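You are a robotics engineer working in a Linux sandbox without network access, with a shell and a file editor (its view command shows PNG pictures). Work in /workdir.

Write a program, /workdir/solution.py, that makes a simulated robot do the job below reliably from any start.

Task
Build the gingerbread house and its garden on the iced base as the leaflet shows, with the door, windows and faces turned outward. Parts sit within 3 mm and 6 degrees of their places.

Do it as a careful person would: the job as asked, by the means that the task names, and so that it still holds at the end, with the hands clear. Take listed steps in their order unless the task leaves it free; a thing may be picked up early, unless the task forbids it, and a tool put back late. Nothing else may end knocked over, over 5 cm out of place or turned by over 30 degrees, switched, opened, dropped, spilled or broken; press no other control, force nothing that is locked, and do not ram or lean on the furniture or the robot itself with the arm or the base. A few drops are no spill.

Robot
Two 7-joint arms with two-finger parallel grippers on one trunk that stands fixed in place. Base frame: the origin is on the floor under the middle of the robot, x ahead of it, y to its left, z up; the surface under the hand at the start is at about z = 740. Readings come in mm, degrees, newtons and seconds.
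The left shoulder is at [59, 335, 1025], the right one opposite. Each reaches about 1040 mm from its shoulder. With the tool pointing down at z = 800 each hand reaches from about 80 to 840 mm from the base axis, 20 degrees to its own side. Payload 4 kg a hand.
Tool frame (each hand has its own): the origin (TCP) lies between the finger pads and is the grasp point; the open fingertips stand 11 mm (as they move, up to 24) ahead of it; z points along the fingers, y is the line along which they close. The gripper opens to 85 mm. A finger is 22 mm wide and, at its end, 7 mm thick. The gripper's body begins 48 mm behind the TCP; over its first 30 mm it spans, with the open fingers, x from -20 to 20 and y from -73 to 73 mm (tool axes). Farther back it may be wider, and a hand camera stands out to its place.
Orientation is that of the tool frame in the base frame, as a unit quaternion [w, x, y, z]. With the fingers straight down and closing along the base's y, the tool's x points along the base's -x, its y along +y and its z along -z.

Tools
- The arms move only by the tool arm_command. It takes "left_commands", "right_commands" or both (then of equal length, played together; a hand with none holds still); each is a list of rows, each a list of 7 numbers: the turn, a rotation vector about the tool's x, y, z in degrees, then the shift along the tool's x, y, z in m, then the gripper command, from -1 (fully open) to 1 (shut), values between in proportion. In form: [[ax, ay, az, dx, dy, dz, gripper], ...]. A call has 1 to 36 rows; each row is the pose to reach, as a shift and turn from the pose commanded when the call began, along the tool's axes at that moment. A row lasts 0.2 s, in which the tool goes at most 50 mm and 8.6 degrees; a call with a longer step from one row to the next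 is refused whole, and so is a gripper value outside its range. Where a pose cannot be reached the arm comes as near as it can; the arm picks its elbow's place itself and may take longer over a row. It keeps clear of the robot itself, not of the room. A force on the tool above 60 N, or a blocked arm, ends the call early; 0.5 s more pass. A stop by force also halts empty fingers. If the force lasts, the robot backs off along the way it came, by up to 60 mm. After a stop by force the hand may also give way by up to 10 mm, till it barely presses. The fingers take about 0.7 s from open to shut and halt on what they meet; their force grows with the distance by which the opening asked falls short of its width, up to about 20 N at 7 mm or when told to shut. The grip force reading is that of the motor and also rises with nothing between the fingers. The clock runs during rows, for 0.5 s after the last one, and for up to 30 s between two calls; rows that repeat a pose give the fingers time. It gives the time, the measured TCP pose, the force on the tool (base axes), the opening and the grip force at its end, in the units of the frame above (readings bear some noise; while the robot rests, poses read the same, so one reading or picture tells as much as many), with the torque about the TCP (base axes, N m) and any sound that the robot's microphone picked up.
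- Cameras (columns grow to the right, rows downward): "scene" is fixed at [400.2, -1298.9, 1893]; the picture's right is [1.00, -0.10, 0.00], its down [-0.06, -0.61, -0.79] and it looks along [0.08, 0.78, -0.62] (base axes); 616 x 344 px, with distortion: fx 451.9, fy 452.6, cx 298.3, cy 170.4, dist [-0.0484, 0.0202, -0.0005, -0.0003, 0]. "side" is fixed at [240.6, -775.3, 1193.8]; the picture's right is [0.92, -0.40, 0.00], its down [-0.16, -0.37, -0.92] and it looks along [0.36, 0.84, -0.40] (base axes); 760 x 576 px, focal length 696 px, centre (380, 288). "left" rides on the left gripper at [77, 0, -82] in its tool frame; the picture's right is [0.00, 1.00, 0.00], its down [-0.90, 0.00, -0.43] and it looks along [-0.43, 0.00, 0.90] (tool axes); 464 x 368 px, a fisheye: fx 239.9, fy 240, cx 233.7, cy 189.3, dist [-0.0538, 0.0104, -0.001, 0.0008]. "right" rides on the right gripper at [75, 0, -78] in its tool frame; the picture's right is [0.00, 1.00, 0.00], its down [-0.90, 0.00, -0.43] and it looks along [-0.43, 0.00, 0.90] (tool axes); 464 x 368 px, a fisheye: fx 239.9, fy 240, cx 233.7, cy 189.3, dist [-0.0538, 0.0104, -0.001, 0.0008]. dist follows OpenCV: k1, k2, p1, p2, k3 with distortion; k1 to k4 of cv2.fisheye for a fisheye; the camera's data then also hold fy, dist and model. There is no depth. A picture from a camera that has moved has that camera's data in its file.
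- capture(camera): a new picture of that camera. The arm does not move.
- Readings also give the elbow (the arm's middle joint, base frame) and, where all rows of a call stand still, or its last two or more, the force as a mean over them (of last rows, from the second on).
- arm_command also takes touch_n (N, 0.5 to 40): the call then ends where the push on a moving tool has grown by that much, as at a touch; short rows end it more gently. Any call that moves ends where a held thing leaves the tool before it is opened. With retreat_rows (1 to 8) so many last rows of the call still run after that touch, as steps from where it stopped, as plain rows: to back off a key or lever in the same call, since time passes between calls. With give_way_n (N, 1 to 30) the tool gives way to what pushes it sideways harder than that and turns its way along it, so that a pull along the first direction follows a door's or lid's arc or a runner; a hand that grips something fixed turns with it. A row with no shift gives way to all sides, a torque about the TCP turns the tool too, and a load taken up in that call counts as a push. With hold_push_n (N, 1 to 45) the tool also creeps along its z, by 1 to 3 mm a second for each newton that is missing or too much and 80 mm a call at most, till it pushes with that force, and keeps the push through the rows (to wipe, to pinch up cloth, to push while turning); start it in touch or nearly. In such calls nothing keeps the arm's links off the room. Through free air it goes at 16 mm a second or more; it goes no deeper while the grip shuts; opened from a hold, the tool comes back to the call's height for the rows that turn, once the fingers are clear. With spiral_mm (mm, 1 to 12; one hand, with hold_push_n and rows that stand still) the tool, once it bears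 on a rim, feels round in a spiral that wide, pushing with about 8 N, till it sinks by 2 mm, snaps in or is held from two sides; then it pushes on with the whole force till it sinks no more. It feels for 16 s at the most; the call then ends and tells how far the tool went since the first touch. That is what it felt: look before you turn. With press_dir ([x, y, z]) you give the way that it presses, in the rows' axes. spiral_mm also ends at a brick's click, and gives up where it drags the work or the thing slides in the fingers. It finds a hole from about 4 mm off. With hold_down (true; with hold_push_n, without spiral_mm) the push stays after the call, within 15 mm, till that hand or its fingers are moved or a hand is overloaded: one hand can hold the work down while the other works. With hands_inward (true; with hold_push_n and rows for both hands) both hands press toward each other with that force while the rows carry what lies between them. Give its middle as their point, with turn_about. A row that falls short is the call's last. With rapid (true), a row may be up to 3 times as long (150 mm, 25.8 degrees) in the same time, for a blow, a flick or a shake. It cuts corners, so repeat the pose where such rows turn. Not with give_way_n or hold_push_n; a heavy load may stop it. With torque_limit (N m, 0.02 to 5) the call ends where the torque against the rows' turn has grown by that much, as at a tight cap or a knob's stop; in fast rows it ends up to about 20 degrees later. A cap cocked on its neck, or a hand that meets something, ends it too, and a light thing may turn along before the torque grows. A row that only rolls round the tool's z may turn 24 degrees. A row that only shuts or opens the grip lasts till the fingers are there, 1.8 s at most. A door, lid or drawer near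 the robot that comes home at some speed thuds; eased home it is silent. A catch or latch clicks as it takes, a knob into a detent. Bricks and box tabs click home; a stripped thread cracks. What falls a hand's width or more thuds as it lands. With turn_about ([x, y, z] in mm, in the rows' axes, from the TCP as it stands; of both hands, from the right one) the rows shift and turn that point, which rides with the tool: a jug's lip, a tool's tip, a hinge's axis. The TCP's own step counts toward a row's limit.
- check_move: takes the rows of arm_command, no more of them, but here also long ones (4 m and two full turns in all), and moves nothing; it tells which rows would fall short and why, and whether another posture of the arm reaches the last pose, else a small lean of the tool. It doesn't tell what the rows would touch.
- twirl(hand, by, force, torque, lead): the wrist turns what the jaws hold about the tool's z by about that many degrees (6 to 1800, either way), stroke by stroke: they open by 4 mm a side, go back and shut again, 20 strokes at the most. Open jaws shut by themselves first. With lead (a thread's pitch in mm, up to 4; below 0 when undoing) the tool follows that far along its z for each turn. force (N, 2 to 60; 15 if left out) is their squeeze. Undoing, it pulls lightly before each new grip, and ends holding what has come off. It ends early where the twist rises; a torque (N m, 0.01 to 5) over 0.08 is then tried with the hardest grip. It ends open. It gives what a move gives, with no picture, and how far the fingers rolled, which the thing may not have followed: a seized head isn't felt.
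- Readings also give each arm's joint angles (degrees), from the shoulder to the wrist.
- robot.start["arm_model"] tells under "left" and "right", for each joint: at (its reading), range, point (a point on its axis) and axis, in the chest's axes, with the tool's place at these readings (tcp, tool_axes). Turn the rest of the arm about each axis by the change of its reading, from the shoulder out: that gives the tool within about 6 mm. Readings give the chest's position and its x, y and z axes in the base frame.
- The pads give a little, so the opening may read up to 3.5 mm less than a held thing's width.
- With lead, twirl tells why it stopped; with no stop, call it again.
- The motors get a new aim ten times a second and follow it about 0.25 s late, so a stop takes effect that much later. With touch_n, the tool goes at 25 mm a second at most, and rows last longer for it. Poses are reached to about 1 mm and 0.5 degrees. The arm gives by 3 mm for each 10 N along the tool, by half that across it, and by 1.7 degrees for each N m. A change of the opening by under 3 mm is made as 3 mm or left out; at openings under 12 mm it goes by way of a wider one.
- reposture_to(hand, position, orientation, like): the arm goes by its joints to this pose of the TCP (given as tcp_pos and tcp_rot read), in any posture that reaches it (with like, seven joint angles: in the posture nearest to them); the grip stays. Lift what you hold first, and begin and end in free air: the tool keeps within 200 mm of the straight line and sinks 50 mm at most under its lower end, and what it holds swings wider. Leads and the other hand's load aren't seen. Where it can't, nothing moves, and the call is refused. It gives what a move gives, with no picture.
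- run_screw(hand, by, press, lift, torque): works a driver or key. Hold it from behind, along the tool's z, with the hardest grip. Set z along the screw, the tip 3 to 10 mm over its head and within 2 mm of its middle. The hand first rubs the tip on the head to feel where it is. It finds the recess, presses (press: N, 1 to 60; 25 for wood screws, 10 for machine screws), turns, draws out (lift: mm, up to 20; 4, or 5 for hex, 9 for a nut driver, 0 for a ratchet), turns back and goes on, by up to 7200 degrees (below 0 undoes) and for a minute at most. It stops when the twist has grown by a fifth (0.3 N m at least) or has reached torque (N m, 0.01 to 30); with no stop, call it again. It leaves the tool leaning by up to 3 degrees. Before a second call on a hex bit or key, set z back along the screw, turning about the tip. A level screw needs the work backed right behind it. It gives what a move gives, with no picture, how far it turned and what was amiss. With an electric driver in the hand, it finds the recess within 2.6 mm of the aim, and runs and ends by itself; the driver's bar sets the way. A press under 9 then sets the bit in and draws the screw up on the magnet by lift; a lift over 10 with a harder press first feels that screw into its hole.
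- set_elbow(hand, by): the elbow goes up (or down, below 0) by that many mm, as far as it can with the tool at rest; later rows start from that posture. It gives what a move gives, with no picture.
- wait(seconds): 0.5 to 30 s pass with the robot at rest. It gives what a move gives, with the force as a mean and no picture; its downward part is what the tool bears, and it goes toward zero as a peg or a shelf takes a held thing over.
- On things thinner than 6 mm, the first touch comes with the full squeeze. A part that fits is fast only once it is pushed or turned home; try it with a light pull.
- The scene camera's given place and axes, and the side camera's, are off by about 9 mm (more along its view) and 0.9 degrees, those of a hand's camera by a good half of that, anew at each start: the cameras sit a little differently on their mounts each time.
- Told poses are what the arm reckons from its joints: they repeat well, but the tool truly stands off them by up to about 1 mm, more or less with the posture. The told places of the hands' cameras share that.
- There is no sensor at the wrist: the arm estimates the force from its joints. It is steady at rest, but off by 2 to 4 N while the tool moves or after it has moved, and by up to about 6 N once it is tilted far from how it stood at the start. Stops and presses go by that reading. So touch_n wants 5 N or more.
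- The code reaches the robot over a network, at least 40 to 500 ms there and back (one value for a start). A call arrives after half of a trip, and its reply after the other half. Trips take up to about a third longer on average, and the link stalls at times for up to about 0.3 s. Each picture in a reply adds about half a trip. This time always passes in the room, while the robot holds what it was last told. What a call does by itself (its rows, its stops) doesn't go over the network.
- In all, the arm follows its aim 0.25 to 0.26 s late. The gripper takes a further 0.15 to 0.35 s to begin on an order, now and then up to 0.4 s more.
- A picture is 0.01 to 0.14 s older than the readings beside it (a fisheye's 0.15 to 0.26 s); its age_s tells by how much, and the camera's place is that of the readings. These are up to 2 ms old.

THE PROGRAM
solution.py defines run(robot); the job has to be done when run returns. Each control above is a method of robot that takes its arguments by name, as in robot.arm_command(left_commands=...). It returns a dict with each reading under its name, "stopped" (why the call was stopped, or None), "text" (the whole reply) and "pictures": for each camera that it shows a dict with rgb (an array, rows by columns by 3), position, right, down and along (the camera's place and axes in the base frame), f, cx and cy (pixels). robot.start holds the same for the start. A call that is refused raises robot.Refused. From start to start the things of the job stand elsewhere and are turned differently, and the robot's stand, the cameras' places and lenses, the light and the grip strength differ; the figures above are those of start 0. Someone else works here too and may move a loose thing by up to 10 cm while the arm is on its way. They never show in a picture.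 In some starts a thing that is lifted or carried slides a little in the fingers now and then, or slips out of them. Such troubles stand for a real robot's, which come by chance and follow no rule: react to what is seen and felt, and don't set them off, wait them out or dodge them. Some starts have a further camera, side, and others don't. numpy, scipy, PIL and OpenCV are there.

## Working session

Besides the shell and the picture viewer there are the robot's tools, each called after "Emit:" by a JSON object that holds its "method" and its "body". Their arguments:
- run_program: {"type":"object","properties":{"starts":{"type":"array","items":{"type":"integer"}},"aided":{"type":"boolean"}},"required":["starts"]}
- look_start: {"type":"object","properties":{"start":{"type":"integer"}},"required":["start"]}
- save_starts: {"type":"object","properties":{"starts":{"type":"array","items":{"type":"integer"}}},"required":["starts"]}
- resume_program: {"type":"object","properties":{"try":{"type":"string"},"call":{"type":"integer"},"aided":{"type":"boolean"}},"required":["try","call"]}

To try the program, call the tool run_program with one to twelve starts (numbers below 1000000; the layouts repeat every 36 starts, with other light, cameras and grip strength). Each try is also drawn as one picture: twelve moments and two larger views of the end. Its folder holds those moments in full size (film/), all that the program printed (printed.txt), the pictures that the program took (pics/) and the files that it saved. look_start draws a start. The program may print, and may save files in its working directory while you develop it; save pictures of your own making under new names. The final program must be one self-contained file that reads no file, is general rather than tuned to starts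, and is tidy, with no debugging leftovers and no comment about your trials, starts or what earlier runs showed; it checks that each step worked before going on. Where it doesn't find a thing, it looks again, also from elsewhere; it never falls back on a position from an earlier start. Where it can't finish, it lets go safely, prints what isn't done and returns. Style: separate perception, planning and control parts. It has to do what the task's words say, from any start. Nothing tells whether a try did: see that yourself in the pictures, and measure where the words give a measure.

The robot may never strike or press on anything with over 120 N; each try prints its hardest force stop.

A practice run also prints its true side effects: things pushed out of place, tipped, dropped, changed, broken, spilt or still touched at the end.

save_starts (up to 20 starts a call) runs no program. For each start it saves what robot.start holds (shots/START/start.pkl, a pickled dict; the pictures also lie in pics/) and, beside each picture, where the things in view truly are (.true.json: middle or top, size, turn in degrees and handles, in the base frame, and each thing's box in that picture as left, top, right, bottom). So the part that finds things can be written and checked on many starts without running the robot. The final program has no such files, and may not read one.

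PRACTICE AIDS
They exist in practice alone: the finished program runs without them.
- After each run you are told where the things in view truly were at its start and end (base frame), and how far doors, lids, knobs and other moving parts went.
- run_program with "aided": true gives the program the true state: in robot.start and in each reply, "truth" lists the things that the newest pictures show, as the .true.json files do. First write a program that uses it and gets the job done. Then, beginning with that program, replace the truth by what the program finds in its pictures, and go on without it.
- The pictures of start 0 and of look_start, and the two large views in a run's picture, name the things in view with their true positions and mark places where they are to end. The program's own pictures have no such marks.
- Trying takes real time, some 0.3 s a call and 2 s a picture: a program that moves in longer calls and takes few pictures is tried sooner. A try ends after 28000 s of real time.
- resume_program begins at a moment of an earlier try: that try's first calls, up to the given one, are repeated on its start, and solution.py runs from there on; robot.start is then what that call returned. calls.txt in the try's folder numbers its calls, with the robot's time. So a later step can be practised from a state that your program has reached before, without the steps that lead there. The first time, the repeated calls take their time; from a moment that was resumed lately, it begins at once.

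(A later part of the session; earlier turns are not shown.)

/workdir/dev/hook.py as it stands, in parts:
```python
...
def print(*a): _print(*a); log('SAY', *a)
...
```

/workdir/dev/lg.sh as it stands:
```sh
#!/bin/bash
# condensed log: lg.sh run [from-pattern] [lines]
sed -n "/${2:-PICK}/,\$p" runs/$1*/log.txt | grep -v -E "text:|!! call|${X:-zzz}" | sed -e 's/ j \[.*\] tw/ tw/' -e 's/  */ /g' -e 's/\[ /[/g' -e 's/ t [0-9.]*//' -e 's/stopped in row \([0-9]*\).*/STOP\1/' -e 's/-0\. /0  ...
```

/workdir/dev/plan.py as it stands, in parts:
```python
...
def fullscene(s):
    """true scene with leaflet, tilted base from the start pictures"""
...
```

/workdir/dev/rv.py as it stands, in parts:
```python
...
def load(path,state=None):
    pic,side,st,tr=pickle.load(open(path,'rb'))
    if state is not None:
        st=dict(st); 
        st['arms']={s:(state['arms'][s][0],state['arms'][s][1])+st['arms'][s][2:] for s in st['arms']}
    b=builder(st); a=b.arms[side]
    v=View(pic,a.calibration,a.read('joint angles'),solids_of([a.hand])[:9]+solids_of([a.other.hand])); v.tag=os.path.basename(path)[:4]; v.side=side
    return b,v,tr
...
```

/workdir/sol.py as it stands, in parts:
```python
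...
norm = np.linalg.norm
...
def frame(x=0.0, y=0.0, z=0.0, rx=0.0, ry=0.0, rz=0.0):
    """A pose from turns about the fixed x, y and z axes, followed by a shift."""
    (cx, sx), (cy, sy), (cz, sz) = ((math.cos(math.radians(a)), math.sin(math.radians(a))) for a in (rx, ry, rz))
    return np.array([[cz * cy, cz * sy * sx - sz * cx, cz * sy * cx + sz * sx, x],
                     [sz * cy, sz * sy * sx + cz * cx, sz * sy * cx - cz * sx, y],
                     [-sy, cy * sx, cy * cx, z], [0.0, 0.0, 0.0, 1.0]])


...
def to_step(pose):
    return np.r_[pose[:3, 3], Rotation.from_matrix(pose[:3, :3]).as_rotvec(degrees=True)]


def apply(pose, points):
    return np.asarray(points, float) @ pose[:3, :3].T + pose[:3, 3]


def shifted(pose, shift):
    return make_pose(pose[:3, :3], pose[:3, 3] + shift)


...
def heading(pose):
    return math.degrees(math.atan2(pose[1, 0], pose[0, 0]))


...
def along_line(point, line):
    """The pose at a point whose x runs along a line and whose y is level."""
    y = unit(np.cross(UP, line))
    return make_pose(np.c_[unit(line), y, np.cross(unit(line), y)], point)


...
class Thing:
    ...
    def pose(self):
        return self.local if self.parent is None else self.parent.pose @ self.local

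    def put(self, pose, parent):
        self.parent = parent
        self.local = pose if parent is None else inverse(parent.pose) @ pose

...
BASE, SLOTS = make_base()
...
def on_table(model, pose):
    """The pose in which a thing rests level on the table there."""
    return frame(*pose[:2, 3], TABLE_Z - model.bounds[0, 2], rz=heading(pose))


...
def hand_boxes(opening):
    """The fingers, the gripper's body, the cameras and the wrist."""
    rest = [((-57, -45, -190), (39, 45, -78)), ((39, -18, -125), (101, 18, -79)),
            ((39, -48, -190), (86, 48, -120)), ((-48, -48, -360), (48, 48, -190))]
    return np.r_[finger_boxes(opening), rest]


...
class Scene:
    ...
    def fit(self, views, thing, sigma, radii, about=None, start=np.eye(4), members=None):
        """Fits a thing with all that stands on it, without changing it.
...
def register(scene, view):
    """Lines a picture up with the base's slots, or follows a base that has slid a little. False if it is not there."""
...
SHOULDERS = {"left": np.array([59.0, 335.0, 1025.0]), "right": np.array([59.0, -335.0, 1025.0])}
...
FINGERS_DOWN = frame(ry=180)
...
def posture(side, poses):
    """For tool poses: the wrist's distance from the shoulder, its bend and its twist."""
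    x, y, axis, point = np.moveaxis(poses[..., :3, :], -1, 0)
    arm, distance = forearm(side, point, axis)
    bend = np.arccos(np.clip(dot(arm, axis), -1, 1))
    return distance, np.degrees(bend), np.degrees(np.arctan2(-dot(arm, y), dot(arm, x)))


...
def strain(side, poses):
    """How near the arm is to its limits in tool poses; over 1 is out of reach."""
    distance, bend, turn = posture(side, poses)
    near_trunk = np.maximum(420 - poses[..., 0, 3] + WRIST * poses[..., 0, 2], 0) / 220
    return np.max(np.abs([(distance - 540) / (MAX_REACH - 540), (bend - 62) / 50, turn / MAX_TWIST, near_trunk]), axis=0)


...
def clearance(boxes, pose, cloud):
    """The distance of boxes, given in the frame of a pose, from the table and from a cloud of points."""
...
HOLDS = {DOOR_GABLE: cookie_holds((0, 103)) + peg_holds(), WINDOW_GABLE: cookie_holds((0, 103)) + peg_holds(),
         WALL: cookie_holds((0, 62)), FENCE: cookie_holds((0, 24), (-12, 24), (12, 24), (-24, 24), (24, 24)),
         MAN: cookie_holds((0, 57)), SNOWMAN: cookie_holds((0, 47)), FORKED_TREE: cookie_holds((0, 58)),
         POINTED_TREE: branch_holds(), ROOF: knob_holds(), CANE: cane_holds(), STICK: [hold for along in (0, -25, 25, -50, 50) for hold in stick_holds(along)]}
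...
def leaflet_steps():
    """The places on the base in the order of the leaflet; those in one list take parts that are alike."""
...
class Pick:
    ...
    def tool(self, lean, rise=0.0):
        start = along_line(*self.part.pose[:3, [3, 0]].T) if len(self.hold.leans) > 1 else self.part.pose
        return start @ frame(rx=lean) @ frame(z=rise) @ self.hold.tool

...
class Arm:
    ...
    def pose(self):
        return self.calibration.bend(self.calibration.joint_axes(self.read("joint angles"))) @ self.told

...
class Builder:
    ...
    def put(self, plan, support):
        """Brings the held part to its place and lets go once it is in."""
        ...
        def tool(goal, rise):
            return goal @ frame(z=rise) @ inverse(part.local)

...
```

```bash
cd /workdir && X=look dev/lg.sh 040 . 40; tail -6 /tmp/m1.txt | sed "s/, 'The [a-z]* cane could not be confirmed in its place.'//g"
```

```text
 move 45 left [577.8 23.2 788.39] err [0.14 -0.37 -0.16 0.07 -0.03 0.24] F [-0.3, 0.3, -0.8] w 40.1 0.0 tw -53 
BASE [([569.0, -1.0, 748.0], 4.0, 0)]
 move 47 left [577.88 23.58 774.55] err [0.02 0.52 -4.5 0.05 -0.02 0.17] F [0.8, 0.8, 2.3] w 40.1 0.0 tw -53 STOP7
F [-0.9, 1.3, 7.8] [578.5 24.1 778.3]
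 move 49 left [548.28 22.57 778.95] err [4.97 -0.05 0.12 -0.16 0.56 -0.11] F [8.0, -0.8, 5.3] w 40.1 0.1 tw -56 
 move 50 left [553.18 23.41 808.83] err [-4.54 -0.57 5.96 0.16 -0.56 0.11] F [0.6, -0.5, -2.7] w 40.1 0.0 tw -55 
BASE [([569.0, -1.0, 748.0], 4.0, 0)]
 move 52 left [577.23 24.64 788.39] err [0.37 -0.07 0.44 0.06 0.09 -0.01] F [-0.3, 1.0, 0.1] w 40.1 0.1 tw -56 
BASE [([569.0, -1.0, 748.0], 4.0, 0)]
 move 54 left [577.58 24.78 773.95] err [-0.29 0.46 -4.9 0.04 0.06 0 ] F [2.2, 0.0, -0.1] w 40.1 0.0 tw -56 STOP7
F [-2.6, 2.7, 14.8] [577.8 25.3 777.9]
 move 56 left [577.58 -6.23 778.55] err [5.89 -5.99 0.3 0.78 0.2 -0.23] F [1.1, 10.0, 14.4] w 42.2 5.6 tw -57 
 move 57 left [582.11 0.85 808.27] err [-5.54 5.98 20.98 -0.91 -0.1 0.23] F [-1.0, 0.8, -2.1] w 40.1 0.0 tw -57 STOP3
BASE [([569.0, -1.0, 748.0], 4.0, 0)]
 move 59 left [577.23 24.64 788.39] err [-0.07 -0.37 0.14 0.06 0.09 0 ] F [1.3, -0.8, -1.0] w 40.1 0.0 tw -57 
BASE [([569.0, -1.0, 748.0], 4.0, 0)]
 move 61 left [577.08 24.98 774.25] err [-0.23 0.16 -4.9 0.05 -0.05 0 ] F [0.1, 1.4, 0.6] w 40.1 0.1 tw -57 STOP7
F [-6.1, 3.7, 20.3] [577.5 25.6 777.8]
 move 63 left [547.28 24.07 778.45] err [23.67 2.96 -1.26 -1.1 1.48 -0.47] F [-0.1, 0.8, 3.3] w 40.1 0.2 tw -60 STOP6
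 move 64 left [570.99 26.68 809.75] err [-0.63 0.22 1.18 0.1 0.13 0.24] F [2.1, 0.7, -2.4] w 40.1 0.1 tw -59 
BASE [([563.0, -3.0, 748.0], 4.0, 0)]
 move 66 left [571.23 22.64 788.39] err [-0.5 0.12 1.14 -0.04 -0.04 0.02] F [0.0, 1.3, -0.7] w 40.1 0.0 tw -59 
BASE [([563.0, -3.0, 748.0], 4.0, 0)]
 move 68 left [570.77 22.39 773.25] err [0.02 0.74 -5.8 -0.03 -0.03 0.02] F [0.3, 1.0, 0.9] w 40.1 0.9 tw -59 STOP7
F [-3.9, 3.3, 14.6] [571.3 22.8 777.9]
 move 70 left [601.08 51.28 778.55] err [-5.1 5.93 0.18 -0.9 -0.11 0.68] F [-7.3, -4.4, 11.7] w 41.1 2.7 tw -54 
 move 71 left [597.65 44.26 808.36] err [5.68 -6.79 8.78 0.8 0.11 -0.68] F [-0.1, -0.2, -1.7] w 40.1 0.1 tw -54 
BASE [([563.0, -3.0, 748.0], 4.0, 0)]
END sim 159.1 pics 8 cpu 2
25 filled 8 calls 113 pics 36 cpu 36 ['park', 'slide [-23. -28.]', 'Stopped: the forked tree is out of reach. Not done: forked tree, peppermint stick, right fence, left fence, right cane, left cane, pointed tree.']
27 filled 15 calls 204 pics 68 cpu 40 ['park', 'slide [-56. -21.]', 'HIT@window gable']
29 filled 13 calls 166 pics 57 cpu 45 ['park', 'Stopped: the left cane is out of reach. Not done: left cane, pointed tree.']
31 filled 13 calls 172 pics 58 cpu 47 ['park', 'slide [-47.  -8.]', 'Stopped: the right cane is out of reach. Not done: right cane, pointed tree.']
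34 filled 15 calls 194 pics 67 cpu 40 ['park']
35 filled 15 calls 199 pics 68 cpu 58 ['park', 'slide [-37. -31.]']
```

```bash
cd /workdir && cat > dev/t32.py <<'E'
from dev.plan import *
import sys
def setup(s,sh):
    sc=fullscene(s); base=sc['base']; sc.things['peppermint stick']=st=sc.things.pop('stick'); st.name='peppermint stick'
    base.local=shifted(on_table(BASE,base.pose),(*sh,0)); return sc,base
for s,sh,what in ((9,(-18,-15),'right cane'),(31,(-47,-8),'right cane'),(29,(0,0),'left cane'),(28,(-165,29),'left fence'),(25,(-23,-28),'forked tree')):
    sc,base=setup(s,sh); print(s,what,base.pose[:2,3].round(),round(heading(base.pose)))
    for places in leaflet_steps():
        parts=[t for t in sc if t.model is places[0].model]
        tgt=[p for p in places if p.name==what]
        if tgt:
            pl=tgt[0]; res=[]
            for part in parts:
              cloud=sc.cloud(without=[part])
              for side in SHOULDERS:
                for h in HOLDS[part.model]:
                    for lean in h.leans:
                        T=along_line(*part.pose[:3,[3,0]].T) if len(h.leans)>1 else part.pose
                        pk=np.array([T@frame(rx=lean)@frame(z=z)@h.tool for z in (0,15)])
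                        pt=np.array([base.pose@pl.poses[0]@pl.release@frame(z=z)@h.tool for z in (0,pl.depth+10)])
                        a,b=strain(side,pk).max(),strain(side,pt).max()
                        if max(a,b)<1.35:
                            c=min(clearance(hand_boxes(h.wide),t,cloud) for t in pk); d=min(clearance(hand_boxes(h.loose),t,cloud) for t in pt)
                            res.append((max(a,b)+max(0,1-min(c,d))*.1,side,part.name,to_step(h.tool@FINGERS_DOWN).round(),lean,'pick %.2f %.1f place %.2f %.1f'%(a,c,b,d),[round(float(x[0])) for x in posture(side,pk)],[round(float(x[0])) for x in posture(side,pt)]))
            for r in sorted(res,key=lambda r:r[0])[:4]: print('   ',*r[1:])
            break
        for part,place in zip(parts,places): part.put(base.pose@place.poses[0],base)
E
python -m dev.t32
```

```text
9 right cane [471.  39.] 161
    right front cane [ 11.  -8.  66.   9.   9. -90.] 0 pick 0.39 20.0 place 1.04 2.0 [610, 51, -16] [708, 93, 161]
    right rear cane [ 11.  -8.  66.   9.   9. -90.] 0 pick 0.59 20.0 place 1.04 2.0 [646, 57, -16] [708, 93, 161]
    right front cane [ 11.  -2.  66.   9.   9. -90.] 0 pick 0.42 20.0 place 1.04 1.8 [615, 52, -16] [703, 91, 162]
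    right rear cane [ 11.  -2.  66.   9.   9. -90.] 0 pick 0.62 20.0 place 1.04 1.8 [652, 58, -16] [703, 91, 162]
31 right cane [524. -14.] 151
    right front cane [ 11.  -8.  66.   9.   9. -90.] 0 pick 0.34 20.0 place 1.04 2.0 [584, 45, 3] [718, 96, 162]
    right rear cane [ 11.  -8.  66.   9.   9. -90.] 0 pick 0.46 20.0 place 1.04 2.0 [623, 51, 1] [718, 96, 162]
    right front cane [ 11.  -2.  66.   9.   9. -90.] 0 pick 0.33 20.0 place 1.05 1.8 [590, 46, 3] [713, 94, 162]
    right rear cane [ 11.  -2.  66.   9.   9. -90.] 0 pick 0.49 20.0 place 1.05 1.8 [629, 52, 1] [713, 94, 162]
29 left cane [563.  38.] -20
    right front cane [ 11.   8.  66.  -9.  -9. -90.] 0 pick 0.93 20.0 place 1.00 10.0 [710, 95, -21] [481, 35, 155]
    right front cane [ 11.   2.  66.  -9.  -9. -90.] 0 pick 0.90 20.0 place 1.00 9.9 [705, 93, -20] [486, 36, 155]
    right rear cane [ 11.  -1.  62.  27. -27.  87.] 0 pick 0.90 19.4 place 0.90 0.0 [518, 17, 120] [686, 105, -18]
    right front cane [ 11.  -4.  66.  -9.  -9. -90.] 0 pick 0.87 20.0 place 1.00 11.7 [700, 92, -20] [491, 36, 156]
28 left fence [448. -50.] 5
    right first fence [  7.  -0.  34.  54.   0. 172.] 6 pick 0.40 7.1 place 0.22 0.0 [613, 58, 62] [514, 70, 26]
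    right first fence [ 19.  -0.  34.  54.   0. 172.] 6 pick 0.41 7.0 place 0.25 0.0 [616, 59, 61] [526, 72, 25]
    right first fence [ -5.  -0.  34.  54.   0. 172.] 6 pick 0.41 7.7 place 0.20 0.0 [610, 57, 62] [503, 69, 26]
    right first fence [-17.  -0.  34.  54.   0. 172.] 6 pick 0.41 5.9 place 0.26 0.0 [607, 56, 63] [491, 67, 27]
25 forked tree [523. 167.] 1
    right forked tree [ -3.  -0.  70. -19.  -0. 179.] 6 pick 1.20 20.0 place 1.16 20.0 [763, 91, 111] [753, 85, 49]
    right forked tree [ -3.   0.  70.   0. -12.   0.] 6 pick 1.20 20.0 place 1.16 8.2 [763, 91, -69] [753, 85, -131]
    left forked tree [ -7.   0.  68.   0. -35.   0.] 6 pick 1.14 20.0 place 0.73 0.0 [751, 70, -108] [405, 27, 63]
    left forked tree [ -7.  -0.  68. -54.  -0. 172.] 6 pick 1.14 20.0 place 0.76 0.0 [751, 70, 72] [405, 27, -117]
```

```bash
cd /workdir && cat > dev/t33.py <<'E'
from dev.rv import *
import sys
SIG=(2,2,10,0.4,3,0.3)
for d in sorted(glob.glob('runs/035*')+glob.glob('runs/038*')+glob.glob('runs/039*')):
    print(d); first={}
    for p in sorted(glob.glob(d+'/v*.pkl')):
        pic,side,st,tr=pickle.load(open(p,'rb')); name=st['arms'][side][4]
        if not name or any(k in name for k in ('roof','stick','cane')): continue
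        b,v,tr=load(p); a=b.arms[side]; t=a.load
        if '039' not in d:
            b.base.local=b.base.local@frame(1.4)
            for x in b.scene:
                if x.parent is b.base: x.local=frame(-1.4)@x.local
        register(b.scene,v)
        t.local=first.setdefault(name,t.local)
        c=apply(t.pose,t.model.middle); T=min(tr,key=lambda x:norm(np.array(x['centre'])-c)); e=t.pose[:3,:3].T@(np.array(T['centre'])-c)
        out=[]
        for rise in (0,12,30):
            f=b.scene.fit([v],t,SIG,(6,3,2),t.pose@frame(*t.model.middle),start=frame(*(t.pose[:3,2]*rise)))
            out.append('%5.1f %2d/%2d'%(rise+f.step[2],f.hits,f.count))
        print(' ',p[-8:-4],'%-15s'%name,'h %3.0f'%(t.pose[2,3]-756),'true',e.round(0),T['tilt'],'|',' | '.join(out))
E
python -m dev.t33
```

```text
runs/035_start55
  v035 door gable      h  22 true [-2. -1.  0.] 0 |  -1.0 62/77 |   1.9 68/80 |   4.1 68/80
  v038 door gable      h   9 true [-4. -1.  4.] 1 |  -0.4 61/74 |   2.9 69/82 |   4.0 64/79
  v040 door gable      h  18 true [-4. -1.  3.] 1 |   0.2 68/82 |   2.1 69/82 |   3.8 65/79
  v043 door gable      h   6 true [-5. -1.  6.] 2 |   0.1 51/65 |   3.8 61/79 |   6.7 60/79
  v045 door gable      h  14 true [-5. -0.  6.] 2 |   0.9 56/75 |   4.5 61/81 |   6.7 61/78
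  v048 door gable      h   4 true [-5. -2.  7.] 3 |  -4.7 44/56 |   0.9 53/68 |   6.2 50/79
  v050 door gable      h  12 true [-5. -1.  7.] 3 |  -1.8 53/67 |   3.5 55/81 |   6.6 59/80
  v053 door gable      h  -8 true [-5. -1.  8.] 0 |  -1.6 58/71 |   8.8 60/64 |   9.3 60/66
  v067 window gable    h  22 true [0. 1. 0.] 1 |   2.3 64/78 |   5.0 64/80 |  10.6 62/71
  v070 window gable    h   0 true [0. 1. 1.] 1 |   1.0 56/64 |   3.1 63/72 |   9.4 62/76
  v085 front wall      h  90 true [ 0. -2. -0.] 0 |  -0.3 32/44 |   1.2 33/47 |  14.7 23/33
  v088 front wall      h  -0 true [-0. -1.  0.] 0 |  -0.7 18/26 |  -0.1 17/26 |  28.1  6/10
  v090 front wall      h  56 true [-0. -2. -0.] 0 |   0.4 34/45 |   1.2 34/44 |  15.3 20/29
  v093 front wall      h  31 true [ 0. -2.  6.] 0 |   4.8 32/38 |   5.5 32/38 |   6.8 28/37
  v095 front wall      h  39 true [ 0. -1.  6.] 1 |   5.5 33/44 |   6.1 32/43 |   7.9 29/42
  v098 front wall      h  27 true [ 0. -2. 10.] 1 |   8.8 31/32 |   9.5 32/32 |  10.7 26/31
  v100 front wall      h  37 true [ 0. -1.  9.] 1 |   8.7 30/40 |   9.8 31/44 |  10.4 27/37
  v103 front wall      h  24 true [ 0. -1. 13.] 1 |  11.1 29/35 |  12.6 29/39 |  13.0 24/29
  v105 front wall      h  34 true [ 0. -2. 13.] 1 |  12.0 32/47 |  13.8 30/44 |  12.1 29/35
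  v108 front wall      h  21 true [-0. -1. 15.] 0 |  12.4 29/29 |  13.4 29/32 |  14.3 25/27
  v110 front wall      h  34 true [ 0. -2. 15.] 0 |  13.9 29/44 |  15.0 29/42 |  15.8 37/43
  v113 front wall      h  16 true [-1. -1. 21.] 1 |  18.7 24/28 |  19.5 25/28 |  20.1 26/29
runs/035_start57
  v035 door gable      h  21 true [0. 0. 1.] 0 |   0.2 53/58 |   2.2 56/65 |   9.2 69/75
  v038 door gable      h  -0 true [1. 1. 0.] 1 |   0.2 55/56 |   0.4 55/57 |   7.5 62/73
  v051 window gable    h  23 true [-1. -2.  0.] 1 |  -1.2 61/67 |  -1.5 68/76 |   8.9 61/75
  v054 window gable    h   1 true [-0. -1.  1.] 1 |  -0.2 55/58 |   2.5 59/68 |  10.9 62/78
  v067 front wall      h  90 true [-1.  0. -1.] 0 |  -2.6 34/42 |  -1.6 33/42 |  28.8  9/17
  v070 front wall      h  -0 true [-2.  1.  0.] 0 |  -1.3  9/16 |  10.2 11/19 |  28.6  2/13
  v091 rear wall       h  91 true [ 1. -1.  0.] 0 |  -2.1 27/27 |  -1.3 27/27 |  28.9  9/16
  v094 rear wall       h   0 true [ 2. -1. -0.] 0 |  -1.9 19/19 |  -0.8 19/19 |  28.9  7/12
  v149 gingerbread man h  23 true [-1.  1. -0.] 0 |   3.1 34/48 |   2.9 32/48 |  32.2 12/19
  v152 gingerbread man h  -0 true [-1.  1.  1.] 0 |   2.6 29/42 |  10.7 22/44 |  31.3 14/19
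  v166 snowman         h  22 true [-2.  2. -0.] 0 |   4.6 23/30 |  15.7 11/24 |  31.6 10/17
  v169 snowman         h  -0 true [-2.  2. -0.] 0 |   2.7 15/24 |  12.0 15/26 |  29.5  6/17
  v186 forked tree     h  20 true [-2.  2.  2.] 0 |  16.2 39/45 |  19.1 39/45 |  32.4 31/35
  v189 forked tree     h  -0 true [-2.  2.  1.] 1 |  24.9 31/41 |  19.2 40/45 |  36.6 25/31
  v241 first fence     h  21 true [-1.  1.  1.] 0 |   0.2 36/37 |   0.3 36/37 |  30.0 10/15
  v244 first fence     h  -0 true [-1.  2.  1.] 0 |  -0.9 26/27 |  -0.9 25/25 |  30.2  6/11
  v260 second fence    h  22 true [0. 1. 1.] 0 |  -0.1 41/46 |  -0.1 41/43 |   9.0 34/44
  v263 second fence    h   1 true [-4.  1.  5.] 9 |   3.8 30/34 |   3.0 38/39 |   4.8 25/40
  v265 second fence    h  15 true [-4.  2.  5.] 10 |   3.2 34/39 |   6.4 36/43 |   5.8 30/42
  v268 second fence    h  -1 true [-6.  1.  9.] 15 |  10.3 28/39 |   7.3 36/46 |  11.6 23/38
  v270 second fence    h  14 true [-6.  1.  9.] 15 |   9.9 27/37 |   9.0 28/43 |  13.5 20/38
  v273 second fence    h  -3 true [-6.  1. 13.] 17 |   9.4 17/33 |  10.7 31/45 |  16.6 33/39
runs/035_start58
  v038 door gable      h  21 true [-0. -3.  1.] 1 |   0.7 47/56 |   4.9 40/54 |  16.0 48/62
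  v041 door gable      h  11 true [-1. -3.  2.] 1 |   2.0 48/55 |   5.4 44/53 |  19.7 42/59
  v043 door gable      h  23 true [-0. -3.  2.] 1 |   1.7 49/55 |   4.9 45/52 |  17.4 45/58
  v046 door gable      h   9 true [ 1. -2.  3.] 1 |   3.2 47/54 |   3.9 44/51 |  14.6 49/58
  v048 door gable      h  21 true [ 0. -3.  3.] 1 |   3.3 47/54 |   5.0 44/52 |  13.5 45/55
  v051 door gable      h   8 true [ 1. -3.  5.] 0 |   5.5 51/55 |   5.6 51/55 |  12.0 41/52
  v053 door gable      h  18 true [ 1. -2.  4.] 0 |   5.2 48/53 |   5.4 48/54 |  18.6 50/61
  v056 door gable      h   6 true [ 2. -3.  6.] 1 |   6.7 49/57 |   6.7 49/55 |  11.6 43/55
  v058 door gable      h  17 true [ 1. -3.  6.] 1 |   6.8 52/57 |   7.0 51/56 |  12.1 45/53
  v061 door gable      h  -6 true [ 1. -3.  7.] 0 |   3.0 58/59 |   7.4 54/54 |  10.6 44/48
  v079 window gable    h  22 true [4. 2. 1.] 0 |  -0.8 52/60 |  -0.7 58/65 |  11.1 60/72
  v082 window gable    h   0 true [3. 2. 1.] 1 |  -0.9 51/55 |   1.2 52/61 |   6.9 59/66
  v096 front wall      h  89 true [-1.  2. -0.] 0 |  -2.8 31/35 |  -2.1 30/34 |  27.6 13/23
  v099 front wall      h   0 true [-1.  2. -0.] 0 |  -2.1 13/23 |   8.6 11/19 |  30.0  0/19
  v113 rear wall       h  89 true [ 4. -1. -0.] 1 |   2.4 27/30 |   1.2 24/32 |  27.0 13/18
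  v116 rear wall       h  -0 true [ 5. -2.  0.] 0 |   0.7 13/21 |   2.0 11/19 |  30.0  0/ 9
runs/038_start57
  v320 pointed tree    h  86 true [2. 1. 1.] 1 |   8.1 32/43 |  27.0 27/37 |  35.3 27/32
  v323 pointed tree    h   0 true [ 2.  2. -0.] 1 |   2.0 27/29 |   4.9 26/27 |  20.0 14/19
runs/039_start19
  v088 door gable      h  22 true [2. 0. 1.] 0 |  -1.7 76/85 |  -0.7 76/83 |  18.9 63/80
  v091 door gable      h  -0 true [2. 1. 0.] 0 |   0.8 48/53 |   3.8 45/55 |  19.8 42/74
  v093 door gable      h  -7 true [1. 1. 7.] 0 |   7.2 50/51 |  10.1 43/50 |  22.3 41/69
  v096 door gable      h -19 true [ 0.  1. 20.] 1 |  16.6 24/32 |  22.0 37/42 |  25.0 40/44
  v098 door gable      h -21 true [ 1.  2. 21.] 1 |  19.7 23/30 |  26.7 32/39 |  27.6 37/43
  v101 door gable      h -35 true [-1.  1. 36.] 1 |  15.5 10/34 |  38.8 24/29 |  44.6 33/37
  v103 door gable      h -32 true [-1.  1. 36.] 1 |  16.9  8/34 |  33.6 18/31 |  43.8 34/44
  v106 door gable      h -35 true [-0.  2. 36.] 1 |  18.7  9/32 |  39.2 25/26 |  45.0 31/37
  v108 door gable      h -28 true [-0.  2. 36.] 1 |  16.7 14/34 |  39.1 25/26 |  42.9 47/59
  v111 door gable      h -35 true [ 0.  1. 35.] 1 |  27.8 18/32 |  33.5 21/27 |  43.6 32/38
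  v113 door gable      h -29 true [ 0.  1. 35.] 1 |  32.0 17/35 |  37.0 22/28 |  45.5 43/57
  v116 door gable      h -35 true [-0.  1. 36.] 1 |  25.1 13/30 |  38.4 14/26 |  46.0 33/36
runs/039_start22
  v067 door gable      h  22 true [-1. -1. -1.] 0 |  -0.1 64/67 |   1.5 66/75 |  18.6 45/55
  v070 door gable      h  -0 true [-1. -0.  0.] 0 |  -0.1 59/64 |  -0.7 65/74 |  14.1 43/65
  v084 window gable    h  21 true [2. 1. 0.] 0 |   0.2 64/66 |   2.3 70/77 |  10.2 58/71
  v087 window gable    h   0 true [2. 1. 0.] 0 |   0.4 50/63 |   7.6 51/76 |  17.6 37/68
  v099 front wall      h  89 true [0. 2. 1.] 1 |  -0.9 31/36 |   2.4 31/38 |  26.4 20/29
  v102 front wall      h   0 true [0. 1. 1.] 1 |   0.4 15/26 |   8.0 11/26 |  30.0  0/20
  v120 rear wall       h  89 true [ 3. -2. -0.] 1 |   1.2 33/36 |   2.3 30/33 |  30.0 17/23
  v123 rear wall       h  -0 true [ 2. -2.  0.] 0 |   2.6 21/22 |   4.2 16/18 |  31.6  6/ 8
runs/039_start5
```

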